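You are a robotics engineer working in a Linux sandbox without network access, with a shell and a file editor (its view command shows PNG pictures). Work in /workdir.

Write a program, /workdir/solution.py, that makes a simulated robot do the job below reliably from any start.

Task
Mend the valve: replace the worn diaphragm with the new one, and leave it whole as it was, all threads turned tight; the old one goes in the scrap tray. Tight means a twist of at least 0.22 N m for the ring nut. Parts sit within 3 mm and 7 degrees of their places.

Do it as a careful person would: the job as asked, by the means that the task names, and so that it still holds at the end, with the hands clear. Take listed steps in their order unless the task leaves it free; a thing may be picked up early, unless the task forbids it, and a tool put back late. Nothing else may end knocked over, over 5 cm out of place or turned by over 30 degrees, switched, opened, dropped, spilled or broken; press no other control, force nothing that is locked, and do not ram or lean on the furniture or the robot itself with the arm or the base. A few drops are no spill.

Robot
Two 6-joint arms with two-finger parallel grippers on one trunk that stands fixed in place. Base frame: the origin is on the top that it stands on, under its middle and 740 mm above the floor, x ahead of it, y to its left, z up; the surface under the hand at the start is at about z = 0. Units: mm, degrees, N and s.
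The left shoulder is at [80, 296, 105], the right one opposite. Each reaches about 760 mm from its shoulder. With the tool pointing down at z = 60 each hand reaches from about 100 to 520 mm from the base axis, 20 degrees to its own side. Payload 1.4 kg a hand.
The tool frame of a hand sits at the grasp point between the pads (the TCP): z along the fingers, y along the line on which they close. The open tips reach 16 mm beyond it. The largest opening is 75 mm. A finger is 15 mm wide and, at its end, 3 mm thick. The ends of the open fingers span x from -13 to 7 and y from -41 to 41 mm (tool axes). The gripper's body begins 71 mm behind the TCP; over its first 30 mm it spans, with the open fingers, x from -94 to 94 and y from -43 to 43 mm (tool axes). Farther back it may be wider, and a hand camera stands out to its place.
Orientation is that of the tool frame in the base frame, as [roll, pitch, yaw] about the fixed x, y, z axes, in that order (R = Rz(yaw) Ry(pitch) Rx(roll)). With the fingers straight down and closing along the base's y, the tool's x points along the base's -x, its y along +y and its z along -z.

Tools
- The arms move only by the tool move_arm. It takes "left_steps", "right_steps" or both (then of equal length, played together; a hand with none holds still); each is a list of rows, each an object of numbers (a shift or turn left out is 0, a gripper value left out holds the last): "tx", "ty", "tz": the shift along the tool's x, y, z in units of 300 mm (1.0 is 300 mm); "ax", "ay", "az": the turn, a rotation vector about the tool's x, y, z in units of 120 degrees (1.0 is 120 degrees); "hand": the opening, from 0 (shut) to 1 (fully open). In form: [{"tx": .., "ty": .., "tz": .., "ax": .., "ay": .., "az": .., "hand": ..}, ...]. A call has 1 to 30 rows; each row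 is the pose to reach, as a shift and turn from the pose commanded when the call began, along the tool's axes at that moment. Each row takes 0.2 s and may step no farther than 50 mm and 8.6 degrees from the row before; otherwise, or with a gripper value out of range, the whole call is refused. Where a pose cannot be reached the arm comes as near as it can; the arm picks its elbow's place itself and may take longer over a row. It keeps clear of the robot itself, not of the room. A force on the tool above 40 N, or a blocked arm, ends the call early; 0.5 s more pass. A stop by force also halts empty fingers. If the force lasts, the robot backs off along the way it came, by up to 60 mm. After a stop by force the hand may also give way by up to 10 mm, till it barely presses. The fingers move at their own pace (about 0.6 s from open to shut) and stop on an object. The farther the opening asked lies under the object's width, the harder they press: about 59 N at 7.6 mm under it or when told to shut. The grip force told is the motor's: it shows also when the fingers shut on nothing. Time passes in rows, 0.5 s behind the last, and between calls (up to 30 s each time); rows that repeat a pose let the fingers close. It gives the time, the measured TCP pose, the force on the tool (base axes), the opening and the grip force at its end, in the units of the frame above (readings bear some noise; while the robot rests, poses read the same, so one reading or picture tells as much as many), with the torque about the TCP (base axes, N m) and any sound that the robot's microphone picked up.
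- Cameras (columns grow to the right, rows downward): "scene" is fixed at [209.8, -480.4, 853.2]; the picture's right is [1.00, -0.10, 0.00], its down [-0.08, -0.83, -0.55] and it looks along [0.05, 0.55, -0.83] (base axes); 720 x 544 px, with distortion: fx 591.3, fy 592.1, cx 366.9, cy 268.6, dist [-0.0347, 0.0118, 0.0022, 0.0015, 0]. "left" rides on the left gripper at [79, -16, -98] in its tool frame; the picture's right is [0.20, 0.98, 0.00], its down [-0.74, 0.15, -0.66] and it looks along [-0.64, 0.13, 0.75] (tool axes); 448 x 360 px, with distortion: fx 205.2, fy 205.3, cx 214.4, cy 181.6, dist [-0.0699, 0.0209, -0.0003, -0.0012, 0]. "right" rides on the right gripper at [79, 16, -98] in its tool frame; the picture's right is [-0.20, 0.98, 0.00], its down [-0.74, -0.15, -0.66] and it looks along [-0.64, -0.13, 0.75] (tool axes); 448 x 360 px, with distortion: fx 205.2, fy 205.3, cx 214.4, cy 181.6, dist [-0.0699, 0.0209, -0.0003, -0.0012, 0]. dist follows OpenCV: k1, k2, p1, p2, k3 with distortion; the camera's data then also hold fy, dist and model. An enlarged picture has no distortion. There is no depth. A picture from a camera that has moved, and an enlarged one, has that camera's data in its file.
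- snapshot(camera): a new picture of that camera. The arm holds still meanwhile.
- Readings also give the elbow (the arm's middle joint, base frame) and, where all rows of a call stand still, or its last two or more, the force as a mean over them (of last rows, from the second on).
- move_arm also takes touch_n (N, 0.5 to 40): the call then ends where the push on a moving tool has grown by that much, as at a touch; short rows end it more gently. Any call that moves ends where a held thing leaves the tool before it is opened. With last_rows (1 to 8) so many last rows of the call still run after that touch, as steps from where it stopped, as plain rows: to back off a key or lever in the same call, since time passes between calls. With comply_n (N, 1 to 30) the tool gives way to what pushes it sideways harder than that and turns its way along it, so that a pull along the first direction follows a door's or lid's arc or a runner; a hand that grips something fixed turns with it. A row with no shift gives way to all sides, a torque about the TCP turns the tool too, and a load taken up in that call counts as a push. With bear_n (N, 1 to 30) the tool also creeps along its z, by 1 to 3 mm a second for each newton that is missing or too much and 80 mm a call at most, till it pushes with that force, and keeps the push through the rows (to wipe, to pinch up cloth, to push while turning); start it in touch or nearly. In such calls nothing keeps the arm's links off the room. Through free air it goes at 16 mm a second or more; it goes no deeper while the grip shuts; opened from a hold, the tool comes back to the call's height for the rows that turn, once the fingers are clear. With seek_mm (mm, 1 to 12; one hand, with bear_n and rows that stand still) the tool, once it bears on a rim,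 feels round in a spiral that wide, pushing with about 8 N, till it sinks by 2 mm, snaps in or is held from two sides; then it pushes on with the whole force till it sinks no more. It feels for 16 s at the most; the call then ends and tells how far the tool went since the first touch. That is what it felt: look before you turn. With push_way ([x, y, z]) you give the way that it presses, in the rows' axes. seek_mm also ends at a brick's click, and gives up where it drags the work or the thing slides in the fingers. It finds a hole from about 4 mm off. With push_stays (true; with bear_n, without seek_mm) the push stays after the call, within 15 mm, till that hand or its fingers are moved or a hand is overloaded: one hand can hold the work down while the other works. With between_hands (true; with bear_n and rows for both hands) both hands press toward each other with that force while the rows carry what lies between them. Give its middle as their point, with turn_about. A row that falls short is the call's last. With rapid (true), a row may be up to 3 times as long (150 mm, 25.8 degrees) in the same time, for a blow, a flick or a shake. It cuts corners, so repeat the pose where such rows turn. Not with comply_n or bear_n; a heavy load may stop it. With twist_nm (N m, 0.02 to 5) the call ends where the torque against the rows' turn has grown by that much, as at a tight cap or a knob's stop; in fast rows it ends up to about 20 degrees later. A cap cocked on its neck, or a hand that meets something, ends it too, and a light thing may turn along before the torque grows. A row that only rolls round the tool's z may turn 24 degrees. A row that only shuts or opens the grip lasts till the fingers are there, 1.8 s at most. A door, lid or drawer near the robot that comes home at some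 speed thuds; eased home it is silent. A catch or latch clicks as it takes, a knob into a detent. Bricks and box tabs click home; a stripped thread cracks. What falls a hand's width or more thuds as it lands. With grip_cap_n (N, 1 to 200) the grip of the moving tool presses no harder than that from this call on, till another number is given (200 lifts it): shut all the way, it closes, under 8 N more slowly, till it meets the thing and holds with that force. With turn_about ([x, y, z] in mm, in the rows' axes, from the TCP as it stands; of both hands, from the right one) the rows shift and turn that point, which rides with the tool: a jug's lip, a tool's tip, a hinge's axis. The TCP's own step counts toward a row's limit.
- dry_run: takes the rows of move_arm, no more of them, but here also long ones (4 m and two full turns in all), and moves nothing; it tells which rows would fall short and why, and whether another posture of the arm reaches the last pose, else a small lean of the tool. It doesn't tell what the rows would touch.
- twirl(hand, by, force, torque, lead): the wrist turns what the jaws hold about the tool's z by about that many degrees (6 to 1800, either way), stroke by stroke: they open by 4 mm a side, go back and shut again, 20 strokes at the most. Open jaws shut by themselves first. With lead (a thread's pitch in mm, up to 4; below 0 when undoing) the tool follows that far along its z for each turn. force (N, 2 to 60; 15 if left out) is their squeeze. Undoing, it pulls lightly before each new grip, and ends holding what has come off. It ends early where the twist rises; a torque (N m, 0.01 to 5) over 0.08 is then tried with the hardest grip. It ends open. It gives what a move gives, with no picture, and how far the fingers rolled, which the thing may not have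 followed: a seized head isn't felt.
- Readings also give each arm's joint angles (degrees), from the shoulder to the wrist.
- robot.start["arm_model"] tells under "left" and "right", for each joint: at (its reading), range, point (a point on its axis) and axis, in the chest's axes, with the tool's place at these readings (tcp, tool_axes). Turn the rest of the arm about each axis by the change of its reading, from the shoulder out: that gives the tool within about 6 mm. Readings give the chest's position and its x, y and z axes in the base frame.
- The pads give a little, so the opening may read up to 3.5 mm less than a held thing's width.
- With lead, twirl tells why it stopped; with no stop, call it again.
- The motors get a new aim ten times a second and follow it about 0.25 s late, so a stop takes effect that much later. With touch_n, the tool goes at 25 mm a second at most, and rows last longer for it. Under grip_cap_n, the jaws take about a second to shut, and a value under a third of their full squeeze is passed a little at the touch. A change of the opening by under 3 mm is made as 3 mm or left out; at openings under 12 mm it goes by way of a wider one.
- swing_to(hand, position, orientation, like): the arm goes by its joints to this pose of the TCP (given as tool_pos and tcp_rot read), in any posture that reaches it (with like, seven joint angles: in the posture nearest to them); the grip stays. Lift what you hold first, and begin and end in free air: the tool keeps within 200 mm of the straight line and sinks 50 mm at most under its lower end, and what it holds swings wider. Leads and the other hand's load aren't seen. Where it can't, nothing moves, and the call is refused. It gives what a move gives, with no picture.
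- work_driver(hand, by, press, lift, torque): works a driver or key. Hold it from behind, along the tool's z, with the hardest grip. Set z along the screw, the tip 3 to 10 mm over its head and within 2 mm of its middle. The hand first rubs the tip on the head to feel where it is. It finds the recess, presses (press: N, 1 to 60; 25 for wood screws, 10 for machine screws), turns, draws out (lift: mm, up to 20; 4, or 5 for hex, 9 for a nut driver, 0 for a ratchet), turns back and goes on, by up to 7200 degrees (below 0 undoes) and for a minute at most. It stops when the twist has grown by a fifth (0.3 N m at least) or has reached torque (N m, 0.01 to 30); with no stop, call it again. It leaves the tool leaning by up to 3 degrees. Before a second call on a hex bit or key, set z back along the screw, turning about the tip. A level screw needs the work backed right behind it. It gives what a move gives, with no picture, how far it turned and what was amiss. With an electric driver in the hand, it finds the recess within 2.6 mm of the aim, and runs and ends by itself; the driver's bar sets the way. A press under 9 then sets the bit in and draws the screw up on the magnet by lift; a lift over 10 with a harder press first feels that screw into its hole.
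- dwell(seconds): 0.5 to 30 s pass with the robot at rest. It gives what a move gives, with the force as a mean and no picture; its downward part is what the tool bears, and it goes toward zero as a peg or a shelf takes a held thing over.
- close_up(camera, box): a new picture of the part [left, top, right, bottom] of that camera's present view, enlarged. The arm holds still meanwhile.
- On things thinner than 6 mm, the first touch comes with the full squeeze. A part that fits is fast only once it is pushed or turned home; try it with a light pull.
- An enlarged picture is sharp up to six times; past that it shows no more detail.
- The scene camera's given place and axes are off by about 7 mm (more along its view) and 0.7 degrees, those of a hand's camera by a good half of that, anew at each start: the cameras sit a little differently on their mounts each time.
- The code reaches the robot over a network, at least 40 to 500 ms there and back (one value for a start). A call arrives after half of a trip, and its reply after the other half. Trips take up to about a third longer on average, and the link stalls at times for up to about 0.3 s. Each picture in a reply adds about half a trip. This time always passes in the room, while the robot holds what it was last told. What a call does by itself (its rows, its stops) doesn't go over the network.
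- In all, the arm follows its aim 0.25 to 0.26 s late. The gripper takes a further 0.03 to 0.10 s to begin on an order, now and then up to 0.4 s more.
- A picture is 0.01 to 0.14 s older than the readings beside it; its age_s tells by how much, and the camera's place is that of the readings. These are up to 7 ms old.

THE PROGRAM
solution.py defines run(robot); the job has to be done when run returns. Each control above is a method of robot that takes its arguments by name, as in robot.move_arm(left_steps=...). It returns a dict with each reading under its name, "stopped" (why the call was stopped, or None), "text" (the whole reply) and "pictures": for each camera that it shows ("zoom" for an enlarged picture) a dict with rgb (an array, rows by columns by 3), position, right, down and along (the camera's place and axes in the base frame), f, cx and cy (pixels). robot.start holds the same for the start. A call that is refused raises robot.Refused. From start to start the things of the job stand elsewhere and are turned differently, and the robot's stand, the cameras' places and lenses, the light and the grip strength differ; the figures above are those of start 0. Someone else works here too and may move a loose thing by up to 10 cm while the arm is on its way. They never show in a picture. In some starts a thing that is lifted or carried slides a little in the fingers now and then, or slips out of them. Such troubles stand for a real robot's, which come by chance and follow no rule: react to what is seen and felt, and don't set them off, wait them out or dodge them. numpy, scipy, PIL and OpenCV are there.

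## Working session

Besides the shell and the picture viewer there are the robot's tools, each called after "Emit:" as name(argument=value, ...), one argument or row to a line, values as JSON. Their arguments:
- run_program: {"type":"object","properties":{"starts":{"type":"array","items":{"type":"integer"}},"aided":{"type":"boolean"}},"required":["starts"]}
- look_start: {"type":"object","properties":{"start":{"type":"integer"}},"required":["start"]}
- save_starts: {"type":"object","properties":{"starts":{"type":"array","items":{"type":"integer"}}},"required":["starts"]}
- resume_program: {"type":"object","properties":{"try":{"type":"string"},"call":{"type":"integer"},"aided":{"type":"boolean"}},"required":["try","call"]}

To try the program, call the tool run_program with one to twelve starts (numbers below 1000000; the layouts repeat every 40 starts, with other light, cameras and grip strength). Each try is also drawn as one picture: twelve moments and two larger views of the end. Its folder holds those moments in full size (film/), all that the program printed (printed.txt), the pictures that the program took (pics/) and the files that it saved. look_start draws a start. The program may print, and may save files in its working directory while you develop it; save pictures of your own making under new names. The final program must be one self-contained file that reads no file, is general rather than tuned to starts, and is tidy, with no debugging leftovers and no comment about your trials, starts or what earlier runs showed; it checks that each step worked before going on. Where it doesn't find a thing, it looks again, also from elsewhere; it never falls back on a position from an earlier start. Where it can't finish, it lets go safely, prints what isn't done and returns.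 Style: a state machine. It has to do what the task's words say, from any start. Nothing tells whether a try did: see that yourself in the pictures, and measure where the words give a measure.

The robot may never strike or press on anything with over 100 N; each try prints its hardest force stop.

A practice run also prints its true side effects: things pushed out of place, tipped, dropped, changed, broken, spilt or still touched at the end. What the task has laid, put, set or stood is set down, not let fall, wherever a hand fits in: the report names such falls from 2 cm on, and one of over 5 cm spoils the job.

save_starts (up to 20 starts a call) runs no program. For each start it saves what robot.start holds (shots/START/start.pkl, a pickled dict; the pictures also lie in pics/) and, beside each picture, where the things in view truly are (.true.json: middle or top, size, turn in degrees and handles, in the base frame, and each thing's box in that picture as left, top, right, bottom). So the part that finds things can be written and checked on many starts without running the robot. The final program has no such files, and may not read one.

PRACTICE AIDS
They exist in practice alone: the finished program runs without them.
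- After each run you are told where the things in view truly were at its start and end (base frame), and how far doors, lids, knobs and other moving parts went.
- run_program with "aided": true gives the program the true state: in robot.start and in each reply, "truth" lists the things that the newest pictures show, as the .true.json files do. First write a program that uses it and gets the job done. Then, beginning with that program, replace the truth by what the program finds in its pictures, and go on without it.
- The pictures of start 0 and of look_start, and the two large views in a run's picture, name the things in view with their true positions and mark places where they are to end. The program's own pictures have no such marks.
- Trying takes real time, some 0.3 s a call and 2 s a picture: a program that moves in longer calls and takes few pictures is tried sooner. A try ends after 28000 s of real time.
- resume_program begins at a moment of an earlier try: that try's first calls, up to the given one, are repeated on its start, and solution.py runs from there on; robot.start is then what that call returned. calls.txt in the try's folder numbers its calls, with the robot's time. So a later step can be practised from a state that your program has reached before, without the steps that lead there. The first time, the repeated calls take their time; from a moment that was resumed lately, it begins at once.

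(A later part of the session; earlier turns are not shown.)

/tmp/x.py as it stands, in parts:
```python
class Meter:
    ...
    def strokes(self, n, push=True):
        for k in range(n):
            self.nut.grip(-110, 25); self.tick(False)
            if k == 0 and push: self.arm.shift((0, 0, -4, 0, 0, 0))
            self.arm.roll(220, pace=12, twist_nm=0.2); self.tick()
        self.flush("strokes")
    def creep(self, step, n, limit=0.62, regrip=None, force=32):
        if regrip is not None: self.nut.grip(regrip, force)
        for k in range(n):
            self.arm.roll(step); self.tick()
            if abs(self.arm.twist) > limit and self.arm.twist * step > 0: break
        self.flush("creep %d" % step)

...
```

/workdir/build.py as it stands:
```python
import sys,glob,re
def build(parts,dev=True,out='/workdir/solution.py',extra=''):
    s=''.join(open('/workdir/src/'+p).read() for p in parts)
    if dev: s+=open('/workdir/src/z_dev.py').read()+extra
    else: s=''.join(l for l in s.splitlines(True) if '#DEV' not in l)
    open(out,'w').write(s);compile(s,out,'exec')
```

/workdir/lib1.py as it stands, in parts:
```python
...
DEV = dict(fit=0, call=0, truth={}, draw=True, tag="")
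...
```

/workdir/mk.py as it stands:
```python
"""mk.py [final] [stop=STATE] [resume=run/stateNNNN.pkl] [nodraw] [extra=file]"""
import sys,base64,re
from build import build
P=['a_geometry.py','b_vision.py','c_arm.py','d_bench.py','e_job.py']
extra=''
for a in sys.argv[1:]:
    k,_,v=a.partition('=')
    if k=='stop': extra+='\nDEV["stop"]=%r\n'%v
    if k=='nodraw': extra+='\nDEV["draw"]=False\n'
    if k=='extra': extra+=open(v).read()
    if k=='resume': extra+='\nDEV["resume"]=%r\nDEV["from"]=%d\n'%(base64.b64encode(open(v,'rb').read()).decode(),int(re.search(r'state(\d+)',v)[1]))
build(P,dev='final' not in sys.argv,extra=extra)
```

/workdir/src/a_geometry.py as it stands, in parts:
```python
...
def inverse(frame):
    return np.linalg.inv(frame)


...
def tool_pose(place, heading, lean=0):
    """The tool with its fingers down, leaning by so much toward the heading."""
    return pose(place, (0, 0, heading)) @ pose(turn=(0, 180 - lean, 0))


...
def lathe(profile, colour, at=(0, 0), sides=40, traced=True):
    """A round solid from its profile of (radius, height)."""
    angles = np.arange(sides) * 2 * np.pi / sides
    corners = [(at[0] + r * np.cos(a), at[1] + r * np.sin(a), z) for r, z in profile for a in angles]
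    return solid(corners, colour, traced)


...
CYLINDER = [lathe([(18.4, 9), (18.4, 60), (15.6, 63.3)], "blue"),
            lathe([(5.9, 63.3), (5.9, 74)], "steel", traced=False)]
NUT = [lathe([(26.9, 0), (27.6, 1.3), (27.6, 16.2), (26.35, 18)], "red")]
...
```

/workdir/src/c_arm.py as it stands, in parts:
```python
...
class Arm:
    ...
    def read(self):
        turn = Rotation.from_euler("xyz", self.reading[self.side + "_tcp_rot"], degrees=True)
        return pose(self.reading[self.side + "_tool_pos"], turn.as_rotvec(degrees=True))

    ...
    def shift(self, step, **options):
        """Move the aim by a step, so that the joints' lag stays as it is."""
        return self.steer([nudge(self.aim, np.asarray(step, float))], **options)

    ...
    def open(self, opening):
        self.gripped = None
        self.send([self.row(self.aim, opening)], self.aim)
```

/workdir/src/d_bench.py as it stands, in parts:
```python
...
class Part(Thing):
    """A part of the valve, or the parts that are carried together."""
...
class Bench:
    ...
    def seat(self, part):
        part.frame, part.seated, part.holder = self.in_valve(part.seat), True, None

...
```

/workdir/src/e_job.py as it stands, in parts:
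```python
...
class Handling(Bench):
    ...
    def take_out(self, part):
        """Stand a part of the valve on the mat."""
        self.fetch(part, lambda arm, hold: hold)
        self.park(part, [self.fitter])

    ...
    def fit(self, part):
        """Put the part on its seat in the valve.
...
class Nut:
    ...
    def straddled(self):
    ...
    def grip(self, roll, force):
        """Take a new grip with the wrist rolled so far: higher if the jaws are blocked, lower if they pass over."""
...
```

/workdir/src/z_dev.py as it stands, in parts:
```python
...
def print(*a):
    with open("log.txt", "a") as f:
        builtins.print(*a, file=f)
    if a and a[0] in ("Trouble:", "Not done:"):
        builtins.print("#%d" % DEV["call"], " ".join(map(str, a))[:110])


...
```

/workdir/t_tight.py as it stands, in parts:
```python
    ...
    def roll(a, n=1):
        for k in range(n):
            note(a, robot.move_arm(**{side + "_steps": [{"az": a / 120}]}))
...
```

View /workdir/start0/pics/000_scene.png

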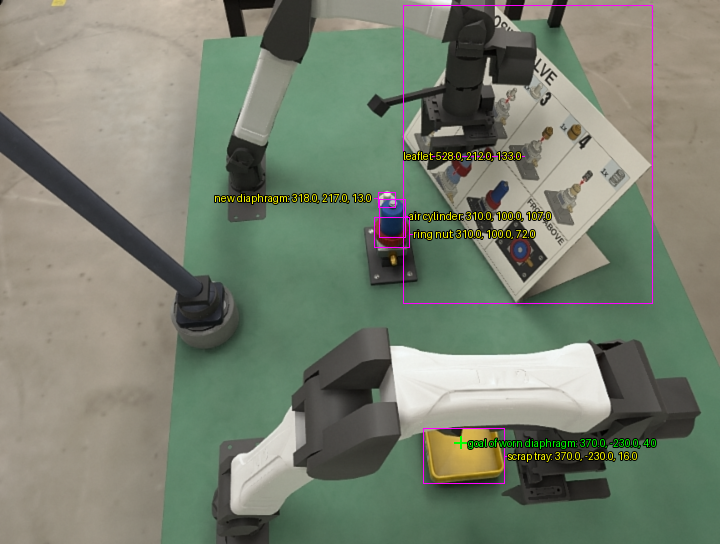

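```bash
cd /workdir; cat > x_b.py <<'EOF'

def curve(job, hard=False):
    m = Meter(job)
    with m.nut.straddled():
        m.strokes(6)
        m.creep(8, 11, regrip=-110)
        m.creep(3, 50, regrip=-80, limit=0.7)
        if hard: m.creep(2, 16, regrip=-20, limit=1.05, force=59)

def experiment(job):
    b = job.bench
    b.take_out(b.cylinder)
    b.fit(b.cylinder)
    curve(job, True)
EOF
cat x_lib.py x_b.py > /tmp/x.py; python3 mk.py nodraw resume=runs/033_start289/state0109.pkl extra=/tmp/x.py
```

```text
(no output)
```

Emit:
resume_program(
  try="033_start289",
  call=109,
  aided=true,
)

```text
start 289: the program ran to its end; ended at 421 s after 164 calls; force stops 0; side effects: none; picture: runs/049_start289/film.png
truly, at the start (base frame, mm): new diaphragm middle [285.0, -277.0, 13.0], turned 99.0 degrees; air cylinder middle [210.0, -100.0, 107.0], turned -90.0 degrees; ring nut middle [210.0, -100.0, 72.0], turned -90.0 degrees; scrap tray top [270.0, -430.0, 4.0], turned -90.0 degrees; scrap tray middle [270.0, -430.0, 16.0], turned -90.0 degrees; leaflet middle [509.0, -42.0, 133.0], turned -72.0 degrees
truly, at the end (base frame, mm): new diaphragm middle [285.0, -277.0, 13.0], turned 99.0 degrees; air cylinder middle [210.0, -101.0, 107.0], turned -91.0 degrees; ring nut middle [210.0, -100.0, 72.0], turned -62.0 degrees; scrap tray top [270.0, -430.0, 4.0], turned -90.0 degrees; leaflet middle [509.0, -42.0, 133.0], turned -72.0 degrees; scrap tray middle [270.0, -430.0, 16.0], turned -90.0 degrees
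strokes [z77]217:0.09 [z76]436:0.13 655:0.08 [z75]873:0.10 [z74]1090:0.09 [z73]1308:0.02 | yaw 143.0 cyl ([210.0, -101.0, 107.0], 0, 0)
creep 8 1314:0.08 1322:0.11 1330:0.08 1337:0.09 1345:0.09 1353:0.12 1361:0.10 1369:0.13 1377:0.14 [z72]1385:0.11 1393:0.14 | yaw 58.0 cyl ([210.0, -101.0, 107.0], 0, 0)
creep 3 1394:0.08 1397:0.12 1400:0.12 1403:0.13 1406:0.17 1409:0.09 1413:0.08 1415:0.15 1419:0.12 1421:0.18 1424:0.14 1427:0.11 1430:0.10 1433:0.15 1436:0.11 1440:0.12 1443:0.09 1445:0.09 1449:0.14 1452:0.15 1455:0.13 1458:0.11 1461:0.12 1464:0.14 1467:0.11 1470:0.10 1473:0.13 1476:0.13 1479:0.13 1482:0.11 1485:0.11 1488:0.09 1491:0.18 1493:0.20 1496:0.26 1498:0.34 1501:0.47 1503:0.57 1505:0.69 1507:0.71 | yaw -56.0 cyl ([210.0, -101.0, 107.0], 0, 0)
creep 2 1507:0.14 1507:0.39 1507:0.48 1507:0.64 1508:0.76 1508:0.76 1510:0.86 1511:0.94 1512:1.03 1513:1.06 | yaw -62.0 cyl ([210.0, -101.0, 107.0], 0, 0)
```

```bash
cd /workdir; for r in runs/04[1-7]_*; do echo "== $r"; cat $r/printed.txt | cut -c1-1300; tail -n 22 $r/solution.py | grep -v '^DEV' | sed -n '/def experiment/,$p' | cut -c1-160; done
```

```text
== runs/041_start439
[{'name': 'ring nut', 'centre': [310.0, 200.0, 72.0], 'size': [54.0, 54.0, 18.0], 'yaw': 0.0, 'tilt': 0, 'foot_top_z': [63.0, 81.0]}]
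start roll 9.2 twist 0.71 grip 28.8 52.9 [0.0]
0 roll 9.3 twist 0.3 grip 28.7 52.9 [0.0]
1 roll 9.3 twist 0.16 grip 29.0 52.9 [0.0]
2 roll 9.6 twist -0.14 grip 29.0 52.9 [0.0]
3 roll 9.7 twist -0.35 grip 28.9 52.9 [0.0]
4 roll 12.1 twist -0.12 grip 28.7 52.9 [3.0]
5 roll 14.3 twist -0.12 grip 28.3 52.9 [6.0]
6 roll 15.9 twist -0.14 grip 28.5 52.9 [8.0]
7 roll 17.8 twist -0.17 grip 28.6 52.9 [10.0]
8 roll 18.1 twist -0.41 grip 29.1 52.9 [10.0]
9 roll 19.3 twist -0.42 grip 29.0 52.9 [12.0]
10 roll 22.5 twist -0.1 grip 28.8 52.9 [16.0]
11 roll 24.4 twist -0.11 grip 28.4 52.9 [17.0]
== runs/042_start439
start roll 9.2 twist 0.71 F [-4.0, -0.2, -0.1] grip 28.8 nut 0.0 cyl -89.0 [310.0, 200.0, 107.0] 
grip roll 39.3 twist -0.04 F [3.5, -1.6, 0.9] grip 59.3 nut 0.0 cyl -89.0 [310.0, 200.0, 107.0] []
3 roll 39.1 twist 0.28 F [2.8, -1.4, 1.2] grip 59.6 nut 0.0 cyl -89.0 [310.0, 200.0, 107.0] []
3 roll 38.9 twist 0.64 F [0.0, -0.6, 0.2] grip 59.9 nut 0.0 cyl -89.0 [310.0, 200.0, 107.0] []
3 roll 38.7 twist 1.05 F [-2.5, -0.8, 0.9] grip 60.3 nut 0.0 cyl -89.0 [310.0, 200.0, 107.0] []
3 roll 36.0 twist 0.97 F [-2.1, -0.9, -1.1] grip 60.0 nut 0.0 cyl -89.0 [310.0, 200.0, 107.0] []
3 roll 31.7 twist 0.59 F [-2.1, -0.5, 0.3] grip 57.9 nut 0.0 cyl -89.0 [310.0, 200.0, 107.0] []
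3 roll 29.1 twist 0.85 F [0.0, -2.5, 0.6] grip 55.8 nut 0.0 cyl -89.0 [310.0, 200.0, 107.0] []
3 roll 27.6 twist 1.02 F [-3.9, 1.7, -0.2] grip 54.9 nut 0.0 cyl -89.0 [310.0, 200.0, 107.0] []
3 roll 26.4 twist 1.16 F [3.6, 1.2, -0.2] grip 55.1 nut 0.0 cyl -89.0 [310.0, 200.0, 107.0] []
3 roll 24.8 twist 1.23 F [-4.3, 2.5, -0.7] grip 56.3 nut 0.0 cyl -89.0 [310.0, 200.0, 107.0] []
3 roll 21.6 twist 1.32 F [-2.9, 1.2, 0.3] grip 58.0 nut 0.0 cyl -89.0 [310.0, 200.0, 107.0] []
3 roll 15.9 twist 0.65 F [-0.3, -0.5, 0.3] grip 52.7 nut 0.0 cyl -89.0 [310.0, 200.0, 107.0] []
3 roll 13.3 twist 0.74 F [-0.7, 1.4, 0.1] grip 51.7 nut 0.0 cyl -89.0 [310.0, 200.0, 107.0] []
3 roll 11.5 twist 0.94 F [-1.6, 0.9, -0.2] grip 51.0 nut 0.0 cyl -89.0 [310.0, 200.0, 107.0] []
3 roll 4.1 twist 0.11 F [2.3, -0.1, -1.6] grip 41.6 nut 5.0 cyl -89.0 [310.0, 200.0, 107.0] []
3 roll 2.2 twist 0.07 F [-1.0, 1.7, -2.1] grip 41.0 nut 5.0 cyl -89.0 [310.0, 200.0, 107.0] []
3 roll -0.5 twist 0.05 F [-1.0, 1.2, -0.9] grip 42.2 nut 5.0 cyl -89.0 [310.0, 200.0, 107.0] []
3 roll -3.0 twist 0.08 F [2.9, -1.5, 0.1] grip 41.7 nut 5.0 cyl -89.0 [310.0, 200.0, 107.0] []
3 roll -5.8 twist 0.12 F [4.2, -1.3, 0.8] grip 42.0 nut 5.0 cyl -89.0 [310.0, 200.0, 107.0] []
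3 roll -8.3 twist 0.12 F [2.2, -2.8, 0.5] grip 42.3 nut 5.0 cyl -89.0 [310.0, 200.0, 107.0] []
3 roll -10.9 twist 0.06 F [1.6, -0.4, 1.1] grip 42.4 nut 5.0 cyl -89.0 [310.0, 200.0, 107.0] []
3 roll -13.6 twist 0.11 F [0.2, 0.1, -0.2] grip 42.1 nut 5.0 cyl -88.0 [310.0, 200.0, 107.0] []
3 roll -16.1 twist 0.05 F [-0.4, -1.4, -1.1] grip 41.8 nut 5.0 cyl -87.0 [309.0, 201.0, 107.0] []
3 roll -18.6 twist 0.05 F [3.7, 0.1, 2.3] grip 42.3 nut 5.0 cyl -87.0 [309.0, 201.0, 107.0] []
3 roll -21.0 twist 0.07 F [4.5, -1.6, 0.4] grip 42.0 nut 5.0 cyl -87.0 [309.0, 201.0, 107.0] []
3 roll -23.8 twist 0.07 F [5.0, -2.8, 1.3] grip 41.6 nut 5.0 cyl -87.0 [309.0, 201.0, 107.0] []
3 roll -26.4 twist 0.11 F [2.3, -1.1, -0.2] grip 41.6 nut 5.0 cyl -87.0 [309.0, 201.0, 107.0] []
3 roll -28.9 twist 0.07 F [4.5, -3.2, 1.7] grip 41.7 nut 5.0 cyl -87.0 [310.0, 201.0, 107.0] []
3 roll -31.6 twist 0.09 F [-0.6, -0.6, 0.3] grip 41.6 nut 5.0 cyl -87.0 [310.0, 201.0, 107.0] []
3 roll -34.3 twist 0.15 F [2.2, -1.3, -0.2] grip 41.4 nut 5.0 cyl -86.0 [310.0, 201.0, 107.0] []
3 roll -36.7 twist 0.15 F [4.2, -2.7, 1.8] grip 41.7 nut 5.0 cyl -86.0 [310.0, 201.0, 107.0] []
== runs/043_start437
28.4 53.0
-66:0.57 -66:0.28 -66:0.17 -66:0.02 -66:0.00 -66:-0.11 -66:-0.20 -66:-0.34 -66:-0.50 -65:-0.46 -64:-0.38 -63:-0.36 -61:-0.38 -60:-0.31 -59:-0.28 -57:-0.22 -54:-0.14 -51:-0.13 -50:-0.09 -48:-0.11 -46:-0.13 -43:-0.11 -42:-0.09 -40:-0.12 -38:-0.09 -35:-0.14 -34:-0.10 -31:-0.13 -30:-0.13 -28:-0.09 -26:-0.08 -23:-0.13 -22:-0.11 -20:-0.13 -18:-0.08 -16:-0.14 -13:-0.10 -12:-0.13 -9:-0.06 -7:-0.16 -6:-0.04 -3:-0.14 -1:-0.10 1:-0.11 3:-0.11 5:-0.11 7:-0.15 9:-0.11 11:-0.12 13:-0.09 14:-0.09 16:-0.11 19:-0.11 21:-0.10 23:-0.06 25:-0.12 27:-0.08 29:-0.10 31:-0.10 33:-0.10 35:-0.05
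== runs/044_start439
28.8 52.9
0:0.71 0:0.47 0:0.41 0:0.20 0:0.20 0:0.04 0:-0.09 0:-0.31 0:-0.40 0:-0.41 3:-0.14 5:-0.12 6:-0.16 6:-0.09 8:-0.13 10:-0.15 10:-0.42 12:-0.39 15:-0.13 17:-0.10 20:-0.11 22:-0.11 24:-0.11 26:-0.16 28:-0.17 30:-0.12 32:-0.11 34:-0.09 36:-0.11 38:-0.11 40:-0.14 42:-0.16 44:-0.02 46:-0.15 48:-0.10 50:-0.14 52:-0.16 54:-0.11 56:-0.16 58:-0.14 60:-0.14 62:-0.13 64:-0.13 65:-0.12 68:-0.12 70:-0.16 72:-0.08 74:-0.10 75:-0.11 78:-0.13 80:-0.11 82:-0.08 84:-0.17 86:-0.12 88:-0.10 91:-0.10 92:-0.12 94:-0.11 96:-0.15 98:-0.10 100:-0.13
== runs/045_start439
28.6 53.5
-90:-0.06 -90:-0.10 -90:-0.16 -90:-0.40 -90:-0.46 -89:-0.44 -88:-0.48 -87:-0.51 -86:-0.46 -85:-0.47 -84:-0.48 -83:-0.31 -82:-0.45 -81:-0.46 -80:-0.44 -79:-0.37 -78:-0.36 -77:-0.36 -75:-0.30 -73:-0.29 -71:-0.26 -68:-0.24 -67:-0.19 -65:-0.18 -62:-0.18 -60:-0.12 -58:-0.11 -56:-0.05 -54:-0.16 -52:-0.12 -50:-0.09 -48:-0.02 -47:-0.10 -44:-0.14 -43:-0.11 -41:-0.14 -39:-0.10 -36:-0.07 -35:-0.08 -33:-0.13 -31:-0.11 -28:-0.11 -27:-0.09 -25:-0.11 -23:-0.10 -20:-0.10 -19:-0.14 -17:-0.09 -15:-0.16 -13:-0.10 -10:-0.11 -9:-0.12 -6:-0.13 -5:-0.10 -2:-0.11 -1:-0.10 1:-0.12 4:-0.11 6:-0.12 8:-0.10 10:-0.12 
forward 9:0.03 8:0.07 6:0.10 3:0.11 2:0.07 0:0.06 -2:0.11 -4:0.07 -6:0.09 -8:0.10 -10:0.10 -12:0.05 -14:0.08 -15:0.16 -17:0.10 -20:0.07 -22:0.11 -24:0.10 -26:0.11 -28:0.08 -30:0.12 -31:0.09 -33:0.09 -36:0.11 -38:0.13 -40:0.15 -42:0.17 -44:0.15 -46:0.10 -48:0.14 -50:0.14 -51:0.11 -54:0.13 -56:0.10 -58:0.14 -59:0.13 -62:0.11 -64:0.16 -65:0.20 -67:0.20 -69:0.23 -71:0.25 -72:0.31 -74:0.32 -77:0.29 -78:0.39 -80:0.40 -81:0.41 -84:0.37 -85:0.48 -87:0.47 -89:0.47 -90:0.53 -90:0.51 -90:0.47 -90:0.30 -90:0.33 -90:0.54 -90:0.59 -90:0.67
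== runs/046_start437
27.0 53.4
-90:-0.03 -90:-0.15 -90:-0.24 -90:-0.35 -90:-0.46 -90:-0.47 -90:-0.40 -90:-0.36 -90:-0.24 -90:-0.25 -90:-0.30 -90:-0.35 -89:-0.43 -89:-0.49 -88:-0.48 -87:-0.45 -87:-0.46 -85:-0.44 -84:-0.48 -82:-0.45 -80:-0.43 -78:-0.35 -75:-0.32 -73:-0.31 -71:-0.24 -68:-0.13 -67:-0.15 -64:-0.19 -62:-0.15 -60:-0.09 -58:-0.08 -56:-0.12 -54:-0.11 -52:-0.08 -50:-0.08 -48:-0.09 -46:-0.09 -44:-0.14 -42:-0.12 -40:-0.11 -38:-0.11 -35:-0.13 -34:-0.10 -32:-0.13 -30:-0.11 -28:-0.12 -26:-0.12 -24:-0.14 -21:-0.12 -19:-0.12 -17:-0.05 -16:-0.09 -14:-0.11 -11:-0.11 -9:-0.09 -7:-0.10 -5:-0.10 -3:-0.14 -1:-0.14 1:-0.13 3:-0.08 
forward 2:0.06 1:0.10 -1:0.13 -3:0.08 -5:0.11 -7:0.14 -9:0.11 -11:0.09 -13:0.10 -15:0.11 -17:0.07 -19:0.10 -21:0.10 -23:0.09 -25:0.11 -27:0.13 -29:0.06 -31:0.08 -33:0.08 -35:0.08 -37:0.17 -39:0.08 -41:0.09 -43:0.09 -46:0.13 -47:0.07 -50:0.14 -51:0.09 -53:0.06 -56:0.10 -57:0.08 -60:0.11 -62:0.09 -64:0.15 -65:0.14 -67:0.15 -69:0.20 -71:0.26 -73:0.31 -74:0.32 -77:0.35 -78:0.38 -80:0.40 -82:0.39 -84:0.39 -85:0.47 -87:0.45 -89:0.42 -90:0.63
== runs/047_start289
strokes [z77]219:0.13 [z76]437:0.13 655:0.13 [z75]874:0.09 [z74]1092:0.10 [z73]1309:0.15 | yaw 131.0 cyl ([210.0, -100.0, 107.0], 0, 0)
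creep 6 1314:0.12 1321:0.14 1327:0.13 1333:0.10 1338:0.11 1344:0.14 1350:0.13 1356:0.12 1362:0.12 1368:0.15 1374:0.11 [z72]1380:0.13 1386:0.14 1392:0.10 1398:0.11 1404:0.13 1410:0.15 1416:0.20 | yaw 24.0 cyl ([210.0, -100.0, 107.0], 0, 0)
creep 2 1416:0.12 1418:0.17 1419:0.20 1421:0.25 1423:0.25 1424:0.28 1427:0.33 1428:0.34 1430:0.36 1431:0.41 1433:0.42 1435:0.45 1436:0.38 1436:0.32 1436:0.28 1437:0.46 1439:0.46 1441:0.41 1442:0.60 1442:0.60 1442:0.83 | yaw -2.0 cyl ([210.0, -100.0, 107.0], 0, 0)
creep -2 1442:0.62 1442:0.26 1441:0.03 1441:-0.20 1441:-0.39 1440:-0.45 1438:-0.51 1436:-0.49 1434:-0.45 1432:-0.44 1430:-0.40 1428:-0.35 1425:-0.31 1423:-0.28 1421:-0.22 1419:-0.23 1417:-0.19 1415:-0.20 1413:-0.16 1410:-0.11 1408:-0.14 1406:-0.11 1404:-0.16 1402:-0.15 1400:-0.11 | yaw 40.0 cyl ([210.0, -100.0, 107.0], 0, 0)
def experiment(job):
    m = Meter(job)
    with m.nut.straddled():
        m.strokes(6)
        m.creep(6, 18, regrip=-110)
        m.creep(2, 60, regrip=-60)
        m.creep(-2, 25)
```

```bash
cd /workdir; cat >> x_lib.py <<'EOF'

def finish(m, hard=False):
    m.strokes(6)
    m.creep(10, 9, regrip=-110)
    m.creep(4, 40, regrip=-80, limit=0.66)
    if hard: m.creep(2, 16, regrip=-20, limit=1.05, force=59)

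def curve(job, hard=False):
    m = Meter(job)
    with m.nut.straddled():
        finish(m, hard)
EOF
cat > x_b.py <<'EOF'

def experiment(job):
    m = Meter(job); arm = m.arm
    with m.nut.straddled():
        m.nut.grip(0, 25)
        for dz in (15, 15, 15, -15, -15, -15):
            arm.shift((0, 0, dz, 0, 0, 0), pace=5)
            builtins.print(dz, DEV["truth"]["ring nut"], DEV["truth"]["air cylinder"])
        finish(m)
EOF
cat x_lib.py x_b.py > /tmp/x.py; python3 mk.py nodraw resume=runs/033_start289/state0109.pkl extra=/tmp/x.py
```

```text
(no output)
```

Emit:
resume_program(
  try="033_start289",
  call=109,
  aided=true,
)

```text
start 289: the program ran to its end; ended at 331 s after 97 calls; force stops 0; side effects: none; picture: runs/050_start289/film.png
truly, at the start (base frame, mm): new diaphragm middle [285.0, -277.0, 13.0], turned 99.0 degrees; air cylinder middle [210.0, -100.0, 107.0], turned -90.0 degrees; ring nut middle [210.0, -100.0, 72.0], turned -90.0 degrees; scrap tray top [270.0, -430.0, 4.0], turned -90.0 degrees; scrap tray middle [270.0, -430.0, 16.0], turned -90.0 degrees; leaflet middle [509.0, -42.0, 133.0], turned -72.0 degrees
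truly, at the end (base frame, mm): new diaphragm middle [285.0, -277.0, 13.0], turned 99.0 degrees; air cylinder middle [210.0, -100.0, 107.0], turned -90.0 degrees; ring nut middle [210.0, -100.0, 72.0], turned -65.0 degrees; scrap tray top [270.0, -430.0, 4.0], turned -90.0 degrees; leaflet middle [509.0, -42.0, 133.0], turned -72.0 degrees; scrap tray middle [270.0, -430.0, 16.0], turned -90.0 degrees
15 ([210.0, -100.0, 86.0], 0, 0.0) ([210.0, -100.0, 107.0], 0, 0)
15 ([210.0, -100.0, 100.0], 1, 0.0) ([210.0, -100.0, 107.0], 0, 0)
15 ([210.0, -99.0, 114.0], 1, 0.0) ([210.0, -100.0, 107.0], 0, 0)
-15 ([210.0, -99.0, 105.0], 1, 0.0) ([210.0, -100.0, 107.0], 0, 0)
-15 ([210.0, -100.0, 91.0], 0, 0.0) ([210.0, -100.0, 107.0], 0, 0)
-15 ([210.0, -100.0, 78.0], 0, 0.0) ([210.0, -100.0, 107.0], 0, 0)
strokes [z77]219:0.10 [z76]437:0.12 654:0.12 [z75]872:0.09 [z74]1089:0.11 [z73]1306:0.11 | yaw 134.0 cyl ([210.0, -100.0, 107.0], 0, 0)
creep 10 1314:0.06 1325:0.10 1334:0.14 1344:0.13 1354:0.15 1364:0.09 1374:0.07 [z72]1384:0.14 1394:0.15 | yaw 46.0 cyl ([210.0, -100.0, 107.0], 0, 0)
creep 4 1396:0.09 1400:0.11 1403:0.15 1407:0.10 1411:0.15 1416:0.15 1420:0.13 1424:0.12 1427:0.12 1431:0.08 1435:0.13 1440:0.12 1443:0.13 1447:0.10 1451:0.11 1455:0.11 1459:0.11 1463:0.13 1467:0.05 1471:0.11 1475:0.14 1480:0.10 1483:0.08 1487:0.14 1491:0.15 1494:0.26 1496:0.34 1496:0.42 1499:0.42 1503:0.64 1505:0.75 | yaw -65.0 cyl ([210.0, -100.0, 107.0], 0, 0)
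```

```bash
cd /workdir; cat > x_b.py <<'EOF'

def experiment(job):
    m = Meter(job); arm = m.arm
    with m.nut.straddled():
        m.nut.grip(0, 25)
        for dz in (15, 15, 15, -15, -15, -15):
            arm.shift((0, 0, dz, 0, 0, 0), pace=5)
            if DEV["truth"]["ring nut"][0][2] > 110: arm.roll(80)
            builtins.print(dz, DEV["truth"]["ring nut"], DEV["truth"]["air cylinder"])
        m.creep(10, 22, regrip=-110)
        m.strokes(5, False)
        m.creep(10, 9, regrip=-110)
        m.creep(4, 40, regrip=-80, limit=0.66)
EOF
cat x_lib.py x_b.py > /tmp/x.py; python3 mk.py nodraw resume=runs/033_start289/state0109.pkl extra=/tmp/x.py
```

```text
(no output)
```

Emit:
resume_program(
  try="033_start289",
  call=109,
  aided=true,
)

```text
start 289: the program ran to its end; ended at 352 s after 120 calls; force stops 0; side effects: none; picture: runs/051_start289/film.png
truly, at the start (base frame, mm): new diaphragm middle [285.0, -277.0, 13.0], turned 99.0 degrees; air cylinder middle [210.0, -100.0, 107.0], turned -90.0 degrees; ring nut middle [210.0, -100.0, 72.0], turned -90.0 degrees; scrap tray top [270.0, -430.0, 4.0], turned -90.0 degrees; scrap tray middle [270.0, -430.0, 16.0], turned -90.0 degrees; leaflet middle [509.0, -42.0, 133.0], turned -72.0 degrees
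truly, at the end (base frame, mm): new diaphragm middle [285.0, -277.0, 13.0], turned 99.0 degrees; air cylinder middle [210.0, -99.0, 107.0], turned -94.0 degrees; ring nut middle [210.0, -100.0, 72.0], turned -145.0 degrees; scrap tray top [270.0, -430.0, 4.0], turned -90.0 degrees; leaflet middle [509.0, -42.0, 133.0], turned -72.0 degrees; scrap tray middle [270.0, -430.0, 16.0], turned -90.0 degrees
15 ([211.0, -99.0, 85.0], 0, 0.0) ([210.0, -100.0, 107.0], 0, 0)
15 ([210.0, -100.0, 99.0], 1, 0.0) ([210.0, -100.0, 107.0], 0, 0)
15 ([210.0, -98.0, 118.0], 1, -79.0) ([210.0, -98.0, 107.0], 0, 0)
-15 ([209.0, -99.0, 104.0], 2, -79.0) ([210.0, -98.0, 107.0], 0, 0)
-15 ([209.0, -99.0, 91.0], 1, -79.0) ([209.0, -98.0, 107.0], 0, 0)
-15 ([210.0, -100.0, 78.0], 0, -80.0) ([210.0, -99.0, 107.0], 0, 0)
creep 10 [z78]0:0.14 10:0.12 19:0.14 29:0.13 38:0.11 49:0.10 59:0.14 68:0.09 78:0.15 88:0.12 98:0.14 108:0.09 118:0.11 128:0.12 138:0.08 148:0.13 158:0.11 168:0.15 [z77]177:0.09 188:0.14 197:0.11 207:0.16 | yaw 65.0 cyl ([210.0, -99.0, 107.0], 0, 0)
strokes [z76]426:0.14 645:0.14 [z75]862:0.14 [z74]1080:0.11 [z73]1298:0.10 | yaw 54.0 cyl ([210.0, -99.0, 107.0], 0, 0)
creep 10 1306:0.16 1316:0.10 1326:0.12 1336:0.08 1345:0.16 1355:0.10 1365:0.09 [z72]1375:0.11 1386:0.08 | yaw -34.0 cyl ([210.0, -99.0, 107.0], 0, 0)
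creep 4 1388:0.12 1392:0.07 1396:0.12 1401:0.08 1405:0.10 1408:0.08 1412:0.11 1417:0.08 1420:0.14 1425:0.13 1429:0.06 1433:0.11 1437:0.10 1441:0.10 1445:0.10 1449:0.13 1453:0.09 1457:0.11 1461:0.13 1465:0.13 1469:0.12 1473:0.10 1477:0.07 1481:0.14 1484:0.19 1487:0.30 1491:0.38 1494:0.54 1497:0.72 | yaw -145.0 cyl ([210.0, -99.0, 107.0], 0, 0)
```

```bash
cd /workdir; cat nutz.py; for r in runs/033_start289 runs/033_start284 runs/033_start286; do awk '/STATE UNDO_NUT/,/STATE LIFT_CYL/' $r/log.txt | grep 'TRUTH ring' | sed 's/.*TRUTH ring nut (\[//; s/\.0//g' | awk '{printf "%s/%s ", $3, $5}'; echo; done
```

```text
import glob,re,numpy as np
rows=[]
for d in sorted(glob.glob('runs/02[5-9]_start*')+glob.glob('runs/03[013]_start*')):
    try: L=open(d+'/log.txt').read().split('\n')
    except: continue
    yaw=None;st=None;tot=0;z=[];done=False;cyl=None
    for l in L:
        m=re.match(r'=== STATE (\w+)',l)
        if m: st=m[1]; done|=st=='WITHDRAW'
        m=re.search(r'TRUTH ring nut \(\[[^,]*, [^,]*, ([\d.]+)\], (\d+)\) (\S+)',l)
        if m:
            y=float(m[3])
            if st=='TIGHTEN_NUT': tot+=(yaw-y+40)%360-40
            yaw=y
        m=re.search(r'TRUTH air cylinder (.*)',l)
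        if m: cyl=m[1]
        m=re.match(r'\s*note nut \[\s*\S+\s+\S+\s+([\d.]+)\s*\] ([\d.]+)',l)
        if m: z.append((float(m[1]),float(m[2])))
    if done and len(z)>=2: rows.append((tot,z[0][0],z[-1][0],z[-1][0]-z[0][0],z[-1][1],d[5:],cyl))
for r in sorted(rows):
    if not 1499<r[0]<1507: print('%5d z0 %.2f z1 %.2f d %.2f tilt %.1f %s %s'%r)
for tag,sel in (('early',lambda t:t<1480),('usual',lambda t:1499<t<1507)):
    a=np.array([r[1:4] for r in rows if sel(r[0])]); print(tag,len(a),a.mean(0).round(3),(a.std(0)/len(a)**.5).round(3))
73],/18 73],/129 74],/-123 74],/-12 75],/96 75],/-154 75],/-47 76],/63 76],/171 76],/172 77],/-77 77],/31 78],/141 78],/-111 79],/0 87],/0 95],/0 79],/0 78],/0 
73],/17 73],/127 74],/-125 74],/-15 74],/93 75],/93 75],/-156 75],/-48 76],/62 76],/169 77],/-82 77],/27 77],/28 78],/139 78],/-113 78],/-2 85],/-2 92],/-2 78],/-2 
73],/19 73],/129 74],/-123 74],/-13 75],/96 75],/-155 75],/-46 76],/64 76],/173 77],/-77 77],/30 77],/31 78],/140 78],/-113 78],/-112 79],/-3 86],/-2 95],/-2 79],/-2 78],/0 
```

```bash
cd /workdir; cat src/d_bench.py
```

```text
# ------------------------------------------------------------------------------ the things

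@dataclass(eq=False)
class Thing:
    """Something to be found by its colour. Its frame lies in the middle of its foot."""
    name: str
    shape: list
    colour: str
    turns: tuple = (0,)  # The turns about its z that are tried when it is sought.
    frame: np.ndarray = None
    seated: bool = False  # Whether it sits in the valve.

    @property
    def twirl(self):
        """How far its turn about z is left free in a fit."""
        return 15 if len(self.turns) > 1 else 0.01

    @property
    def top(self):
        return max(s.corners[:, 2].max() for s in self.shape)

    def solids(self):
        return [] if self.frame is None else placed(self.shape, self.frame)


@dataclass(eq=False)
class Part(Thing):
    """A part of the valve, or the parts that are carried together."""
    width: float = 0  # Between the fingers.
    opening: float = 0  # Of the fingers, to pass over it.
    slack: float = 16  # By how much the fingers open to let it go.
    grip: float = 0  # Height of the grasp above its foot.
    seat: float = 0  # Height of its foot in the valve.
    entry: float = 0  # Height of its foot when it has just come clear of the valve.
    hanging: list = None  # Its shape in the air, where that differs.
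    holder: Arm = None
    hold: np.ndarray = None  # Its frame in the holder's tool frame.

    @property
    def hover(self):
        """How far above the grasp the finger tips are well clear of it."""
        return self.top + 40 - self.grip

    @property
    def slid(self):
        """Whether it hangs too low in the fingers to be carried safely."""
        return inverse(self.hold)[2, 3] > self.grip + 5

    def fills(self, arm):
        return arm.holding and abs(arm.opening - self.width) < 4

    def planned_hold(self, lean):
        return inverse(tool_pose((-3, 0, self.grip), 0, lean))

    def solids(self):
        return placed(self.hanging or self.shape, self.holder.tool @ self.hold) if self.holder else super().solids()


def diaphragm(name, colour):
    return Part(name, diaphragm_shape(colour), colour, width=13.5, opening=30, slack=9, grip=27, seat=62, entry=70)


class Obstacles:
    """Solids as the upright prisms that hold them."""

    def __init__(self, solids):
        self.prisms = [(ConvexHull(s.corners[:, :2]).equations, s.corners[:, 2].max()) for s in solids]

    def gaps(self, points):
        """How far each point lies beside and above each prism."""
        beside = [(points[:, :2] @ edges[:, :2].T + edges[:, 2]).max(axis=1) for edges, _ in self.prisms]
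        return np.array(beside), np.array([points[:, 2] - top for _, top in self.prisms])

    def clearance(self, points):
        return np.maximum(*self.gaps(points)).min()

    def lift(self, points):
        """How far the points must rise to pass well over everything near them."""
        beside, above = self.gaps(points)
        return np.max(18 - above[beside < 25], initial=0)


# ------------------------------------------------------------------------------- the bench

FOUND, SPOTTED = 0.55, 0.62  # The share of an outline that must be seen, where it is expected and elsewhere.
CELL = 10
CELLS = np.stack(np.meshgrid(np.arange(0, 600, CELL), np.arange(-650, 650, CELL), 0), axis=-1)[:, :, 0]


class Bench:
    """What is known of the things on the mat, and how the arms get about among them."""

    def __init__(self, robot):
        self.arms = [Arm(robot, "left"), Arm(robot, "right")]
        self.scene = Camera(robot, "scene")
        self.body = Thing("valve body", BODY, "steel")
        self.tray = Thing("scrap tray", TRAY, "brass", turns=tuple(range(0, 180, 30)))
        self.worn, self.new = diaphragm("worn diaphragm", "brown"), diaphragm("new diaphragm", "white")
        self.piston = Part("piston", PISTON + placed(SPRING, pose((0, 0, 22))), "brass",
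                           width=27.5, opening=50, grip=19, seat=76, entry=88)
        self.cylinder = Part("air cylinder", CYLINDER + NUT, "blue", width=36.5, opening=66, grip=40, seat=70,
                             entry=133, hanging=CYLINDER + placed(NUT, pose((0, 0, NUT_TIGHT - 70))))
        self.parts = [self.worn, self.new, self.piston, self.cylinder]
        self.bare = np.zeros(CELLS.shape[:2], bool)
        self.fitter = None  # The arm that works at the valve.

    def load(self, arm):
        return next((part for part in self.parts if part.holder is arm), None)

    def solids(self, *but):
        return [s for thing in (self.body, self.tray, *self.parts) if thing not in but for s in thing.solids()]

    def obstacles(self, *but):
        """The things and the robot's stand, but for these things and the feet of these arms."""
        return Obstacles(self.solids(*but) + [TRUNK] + [arm.foot for arm in self.arms if arm not in but])

    def around(self, thing):
        """Everything else that a picture of the thing may show."""
        return self.solids(thing) + [s for arm in self.arms for s in arm.fingers()]

    def in_valve(self, height):
        """The frame on the valve's axis at this height."""
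        place = self.body.frame[:2, 3]
        return pose((*place, height), (0, 0, self.fitter.heading(place)))

    def seat(self, part):
        part.frame, part.seated, part.holder = self.in_valve(part.seat), True, None

    # ---- finding things

    def measure(self, camera, shape, guess, spread, others, span=0):
        """The shape's pose in a close-up of where it should be; None if it is not seen there."""
        picture = camera.close_up(apply(guess, corners_of(shape)), 6 + span)
        found, score = locate(picture, shape, guess, spread, others, span) if picture else (None, 0)
        return found if score > FOUND else None

    def sight(self, arm, doubt=1):
        """Correct the arm's readings by a look at the valve's body."""
        for doubt in (doubt, 3 * doubt):
            found = self.measure(arm.camera, BODY, self.body.frame, np.repeat((3, 1), 3) * doubt,
                                 self.around(self.body), span=4 * doubt)
            if found is not None:
                arm.tool = self.body.frame @ inverse(found) @ arm.tool
                return
        raise Trouble("the valve is not seen")

    def spot(self, camera, thing, picture=None, doubt=1):
        """Seek the thing all over the camera's view. Returns whether it was found."""
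        picture, others = picture or camera.snapshot(), self.around(thing)
        spread = np.r_[np.array([15, 15, 4, 1.5, 1.5]) * doubt, thing.twirl]
        span = 10 + np.ptp(corners_of(thing.shape), axis=0).max() / 8
        for place in patches(picture, thing.shape, thing.colour, others)[:3]:
            guesses = [pose(place, (0, 0, turn)) for turn in thing.turns]
            zoom = camera.close_up(np.vstack([apply(guess, corners_of(thing.shape)) for guess in guesses]), span)
            fits = [locate(zoom, thing.shape, guess, spread, others, span) for guess in guesses if zoom]
            frame, score = max(fits, key=lambda fit: fit[1], default=(None, 0))
            dev_spot(camera, thing, place, frame, score)  #DEV
            if score > SPOTTED:
                thing.frame = frame
                return True
        return False

    def sweep(self):
        """The hands' cameras, each when it has come to its next point of view."""
        for arm in sorted(self.arms, key=lambda arm: self.load(arm) is not None):
            for swing in (-60, -5, 50):
                self.travel(arm, arm.lookout(swing * arm.outward))
                yield arm.camera

    def seek(self, thing, doubt=1):
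        """Seek the thing from all points of view. Returns whether it was found."""
        return any(self.spot(camera, thing, doubt=doubt) for camera in chain([self.scene], self.sweep(), [self.scene]))

    def search(self, thing, doubt=1):
        if not self.seek(thing, doubt):
            raise Trouble(f"the {thing.name} is not found")

    def find_valve(self):
        """Find the whole valve, choose the arm for it, and level both arms' readings by it."""
        self.body.frame = None
        for part in self.parts:
            part.frame = None
        shape = BODY + placed(self.cylinder.hanging, pose((0, 0, self.cylinder.seat)))
        valve = Thing("valve", shape, "blue", turns=tuple(range(0, 180, 30)))
        self.search(valve, doubt=3)
        place = valve.frame[:2, 3]
        self.arms.sort(key=lambda arm: length(place - arm.base))
        self.fitter = self.arms[0]
        for arm in reversed(self.arms):
            self.travel(arm, arm.lookout(arm.heading(place)))
            if self.spot(arm.camera, valve, doubt=3):
                tip = np.degrees(np.cross(valve.frame[:3, 2], (0, 0, 1)))
                level = upright(nudge(valve.frame, np.r_[0, 0, 0, tip], arm.tool[:3, 3]))
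                arm.tool = level @ inverse(valve.frame) @ arm.tool
            elif arm is self.fitter:
                raise Trouble("the valve is not seen from close by")
        self.body.frame = level
        for part in (self.worn, self.piston, self.cylinder):
            self.seat(part)

    def survey(self):
        """Note from all points of view where the mat is bare, and find the tray and the new diaphragm."""
        for camera in self.sweep():
            picture = camera.snapshot()
            self.bare |= picture.shows_mat(CELLS)
            for thing in (self.tray, self.new):
                if thing.frame is None:
                    self.spot(camera, thing, picture)
        for thing in (self.tray, self.new):
            if thing.frame is None:
                self.search(thing, doubt=2)

    # ---- choosing poses and ways

    def stance(self, arm, part, hold, place, *but):
        """The best frame for the part to stand in at this place while it is held like this, or None."""
        obstacles, hand = self.obstacles(part, *but), hand_points(part.opening)
        sight_line = np.linspace((0, 0, 12), apply(inverse(hold), arm.mount[:3, 3]), 12)[1:]

        def cost(roll):
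            frame = pose(place, (0, 0, arm.heading(place) + roll))
            clearance = obstacles.clearance(apply(frame @ inverse(hold), hand))
            return abs(roll) / 10 - min(clearance, 22) - min(obstacles.clearance(apply(frame, sight_line)), 14)

        frames = (pose(place, (0, 0, arm.heading(place) + roll)) for roll in sorted(range(-80, 81, 20), key=cost))
        return next((frame for frame in frames if self.has_room(arm, part, hold, frame, *but)), None)

    def has_room(self, arm, part, hold, frame, *but):
        """Whether the hand can come down on the part in this frame. Close to the arm's foot, the robot is asked."""
        high, low = (raised(frame, height) @ inverse(hold) for height in (part.hover + 15, 0))
        hand = apply(low, hand_points(part.opening))
        if self.obstacles(part, arm, *but).clearance(hand) < 3 or min(arm.room(high), arm.room(low)) < 4:
            return False
        closer = pose(arm.plane(low)[:3, :3] @ (-7, 0, 0))
        return (Obstacles([arm.foot]).clearance(hand) > 3
                or arm.can_go(*self.way(arm, high)[1::2], closer @ high, closer @ low))

    def fitting(self, arm, part, hold):
        """The part's frame on its seat, if it can be worked there while it is held like this; else None."""
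        heights = (part.seat, part.entry + 12)
        if arm is self.fitter and all(arm.room(self.in_valve(z) @ inverse(hold)) > 1 for z in heights):
            return self.in_valve(part.seat)
        return None

    def free_spot(self, part, takers):
        """A frame on the bare mat where the part can be set down, and taken up again by these arms."""
        arm, cells = part.holder, CELLS.reshape(-1, 3)
        apart = self.obstacles(part).gaps(cells)[0].min(axis=0)
        known = ndimage.median_filter(self.bare, 3) | (apart < 35).reshape(self.bare.shape)
        room = ndimage.distance_transform_edt(np.pad(known, 1))[1:-1, 1:-1] * CELL
        bare = room.ravel()
        merit = np.minimum(apart, 100) - 0.2 * np.linalg.norm(cells - (arm.tool @ part.hold)[:3, 3], axis=1)
        for user in {arm, *takers}:
            outward = cells[:, :2] - user.base
            reach = np.linalg.norm(outward, axis=1)
            merit -= np.maximum(235 - reach, 0) + 0.3 * np.maximum(reach - 310, 0) + 2 * np.maximum(reach - 460, 0)
            # The gripper's body overhangs the spot on its outward side.
            beyond = (cells[:, :2] - cells[0, :2] + 45 * outward / np.maximum(reach, 1)[:, None]) / CELL
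            bare = np.minimum(bare, ndimage.map_coordinates(room, beyond.T[::-1], order=1) - 15)
        merit += np.minimum(bare, 80)
        merit[(bare < 40) | (apart < 45)] = -np.inf
        for index in np.argsort(-merit)[:120:3]:
            frame = self.stance(arm, part, part.hold, cells[index]) if np.isfinite(merit[index]) else None
            if frame is not None and all(self.stance(taker, part, part.planned_hold(LEAN), cells[index]) is not None
                                         for taker in takers):
                return frame
        raise Trouble(f"there is no free spot for the {part.name}")

    def way(self, arm, goal):
        """Poses along the straight line to the goal, but wide of the arm's base and over what is in between.

        A part is carried as low as that allows.
        """
        start, part = arm.tool, self.load(arm)
        points = hand_points(arm.opening)
        if part:
            points = np.vstack([points, apply(inverse(start), corners_of(part.solids()))[::4]])
        obstacles = self.obstacles(part, arm)
        ends = [end[:3, 3] - (*arm.base, 0) for end in (start, goal)]
        radii, distance = [length(end[:2]) for end in ends], length(ends[1] - ends[0])
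        first, last = (pose(turn=(0, 0, -bearing(end))) @ frame for end, frame in zip(ends, (start, goal)))
        frames = []
        for share in np.linspace(0, 1, 3 + int(distance / 22)):
            place = ends[0] + share * (ends[1] - ends[0])
            frame = nudge(first, share * gap(first, last))
            height = min(start[2, 3], goal[2, 3]) if part and 0 < share < 1 else place[2]
            nearest = min(230, max(radii), radii[0] + share * distance, radii[1] + (1 - share) * distance)
            frame[:3, 3] = max(length(place[:2]), nearest), 0, height
            frames.append(pose((*arm.base, 0), (0, 0, bearing(place))) @ frame)
        heights = np.array([frame[2, 3] + obstacles.lift(apply(frame, points)) for frame in frames])
        heights = np.minimum(np.maximum.accumulate(heights), np.maximum.accumulate(heights[::-1])[::-1])
        heights = np.maximum(heights, np.r_[heights[:1], heights[:-1]].clip(max=heights[1:].max()))
        return [raised(frame, height - frame[2, 3]) for frame, height in zip(frames, heights)]

    def travel(self, arm, goal, opening=None):
        """Take the hand through free air to the goal, with the other arm out of its way."""
        self.go_home(*(other for other in self.arms if other is not arm))
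        self.cross(arm, goal, opening)

    def cross(self, arm, goal, opening=None):
        first, *way = self.way(arm, goal)
        if first[2, 3] > arm.tool[2, 3] + 8:
            arm.go(first, pace=20)
        arm.go(*way, opening=opening)
        if way[-1][2, 3] > goal[2, 3] + 5:
            arm.go(goal, pace=20)

    def go_home(self, *arms):
        for arm in arms:
            if length(gap(arm.tool, arm.home)[:3]) > 40:
                self.cross(arm, arm.home)
```

```bash
cd /workdir; cat > x_b.py <<'EOF'

def experiment(job):
    b = job.bench; arm = b.fitter
    nutp = Part("ring nut", NUT, "red", width=53.5, opening=72, slack=18, grip=24.5, seat=69.3, entry=146)
    nutp.planned_hold = lambda lean: inverse(tool_pose((-3, 0, 24.5), 0, min(lean, 3)))
    b.cylinder.shape = CYLINDER; b.cylinder.hanging = None
    b.parts.append(nutp); b.seat(nutp)
    b.take_out(nutp)
    b.take_out(b.cylinder)
    nutp.entry = 128
    b.fit(nutp)
    builtins.print(DEV["truth"])
    m = Meter(job)
    with m.nut.straddled():
        m.strokes(6)
        m.creep(10, 22, regrip=-110)
        m.creep(10, 22, regrip=-110)
        if abs(m.arm.twist) < 0.4: m.creep(10, 22, regrip=-110)
EOF
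cat x_lib.py x_b.py > /tmp/x.py; python3 mk.py nodraw resume=runs/033_start289/state0109.pkl extra=/tmp/x.py
```

```text
(no output)
```

Emit:
resume_program(
  try="033_start289",
  call=109,
  aided=true,
)

```text
start 289: the program crashed; ended at 201 s after 14 calls; force stops 0; side effects: dv nut is still touched; picture: runs/052_start289/film.png
truly, at the start (base frame, mm): new diaphragm middle [285.0, -277.0, 13.0], turned 99.0 degrees; air cylinder middle [210.0, -100.0, 107.0], turned -90.0 degrees; ring nut middle [210.0, -100.0, 72.0], turned -90.0 degrees; scrap tray top [270.0, -430.0, 4.0], turned -90.0 degrees; scrap tray middle [270.0, -430.0, 16.0], turned -90.0 degrees; leaflet middle [509.0, -42.0, 133.0], turned -72.0 degrees
truly, at the end (base frame, mm): new diaphragm middle [285.0, -277.0, 13.0], turned 99.0 degrees; air cylinder middle [210.0, -100.0, 107.0], turned -90.0 degrees; ring nut middle [199.0, -73.0, 171.0], turned 6.0 degrees; scrap tray top [270.0, -430.0, 4.0], turned -90.0 degrees; leaflet middle [509.0, -42.0, 133.0], turned -72.0 degrees; scrap tray middle [270.0, -430.0, 16.0], turned -90.0 degrees
Traceback (most recent call last):
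  File "solution.py", line 1679, in run
    experiment(dev_resume(robot))
    ~~~~~~~~~~^^^^^^^^^^^^^^^^^^^
  File "solution.py", line 1698, in experiment
    b.take_out(nutp)
    ~~~~~~~~~~^^^^^^
  File "solution.py", line 1149, in take_out
    self.park(part, [self.fitter])
    ~~~~~~~~~^^^^^^^^^^^^^^^^^^^^^
  File "solution.py", line 1142, in park
    self.travel(arm, raised(frame, 30) @ inverse(part.hold))
    ~~~~~~~~~~~^^^^^^^^^^^^^^^^^^^^^^^^^^^^^^^^^^^^^^^^^^^^^
  File "solution.py", line 995, in travel
    self.cross(arm, goal, opening)
    ~~~~~~~~~~^^^^^^^^^^^^^^^^^^^^
  File "solution.py", line 1001, in cross
    arm.go(*way, opening=opening)
    ~~~~~~^^^^^^^^^^^^^^^^^^^^^^^
  File "solution.py", line 638, in go
    self.check(self.steer([self.as_read(frame) for frame in frames], **options))
    ~~~~~~~~~~^^^^^^^^^^^^^^^^^^^^^^^^^^^^^^^^^^^^^^^^^^^^^^^^^^^^^^^^^^^^^^^^^^
  File "solution.py", line 642, in check
    raise Trouble(f"the {self.side} arm was stopped: {stopped}")
<run_path>.Trouble: the right arm was stopped: fell short
```

```bash
cd /workdir; sed -i 's/min(lean, 3)/lean/' x_b.py; cat x_lib.py x_b.py > /tmp/x.py; python3 mk.py nodraw resume=runs/033_start289/state0109.pkl extra=/tmp/x.py
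```

```text
(no output)
```

Emit:
resume_program(
  try="033_start289",
  call=109,
  aided=true,
)

```text
start 289: the program crashed; ended at 236 s after 34 calls; force stops 0; side effects: dv bonnet is still touched; picture: runs/053_start289/film.png
truly, at the start (base frame, mm): new diaphragm middle [285.0, -277.0, 13.0], turned 99.0 degrees; air cylinder middle [210.0, -100.0, 107.0], turned -90.0 degrees; ring nut middle [210.0, -100.0, 72.0], turned -90.0 degrees; scrap tray top [270.0, -430.0, 4.0], turned -90.0 degrees; scrap tray middle [270.0, -430.0, 16.0], turned -90.0 degrees; leaflet middle [509.0, -42.0, 133.0], turned -72.0 degrees
truly, at the end (base frame, mm): new diaphragm middle [285.0, -277.0, 13.0], turned 99.0 degrees; valve piston middle [210.0, -100.0, 91.0], turned -90.0 degrees; return spring middle [210.0, -100.0, 112.0], turned -90.0 degrees; air cylinder middle [305.0, -193.0, 67.0], turned -120.0 degrees; ring nut middle [147.0, 58.0, 9.0], turned 24.0 degrees; worn diaphragm middle [210.0, -100.0, 75.0], turned -90.0 degrees; scrap tray top [270.0, -430.0, 4.0], turned -90.0 degrees; scrap tray middle [270.0, -430.0, 16.0], turned -90.0 degrees; leaflet middle [509.0, -42.0, 133.0], turned -72.0 degrees
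Traceback (most recent call last):
  File "solution.py", line 1679, in run
    experiment(dev_resume(robot))
    ~~~~~~~~~~^^^^^^^^^^^^^^^^^^^
  File "solution.py", line 1699, in experiment
    b.take_out(b.cylinder)
    ~~~~~~~~~~^^^^^^^^^^^^
  File "solution.py", line 1149, in take_out
    self.park(part, [self.fitter])
    ~~~~~~~~~^^^^^^^^^^^^^^^^^^^^^
  File "solution.py", line 1143, in park
    self.set_down(part, frame)
    ~~~~~~~~~~~~~^^^^^^^^^^^^^
  File "solution.py", line 1131, in set_down
    self.check_hold(part)
    ~~~~~~~~~~~~~~~^^^^^^
  File "solution.py", line 1051, in check_hold
    raise Trouble(f"the {part.name} is not seen in the fingers")
<run_path>.Trouble: the air cylinder is not seen in the fingers
```

```bash
cd /workdir; python3 - <<'EOF'
s=open('x_b.py').read()
s=s.replace("    b.take_out(b.cylinder)\n","    b.cylinder.shape = CYLINDER + [lathe([(22, 0), (22, 8)], 'blue', traced=False)]\n    b.check_hold = lambda part: None\n    b.take_out(b.cylinder)\n    del b.check_hold\n")
open('x_b.py','w').write(s)
EOF
cat x_lib.py x_b.py > /tmp/x.py; python3 mk.py nodraw resume=runs/033_start289/state0109.pkl extra=/tmp/x.py
```

```text
(no output)
```

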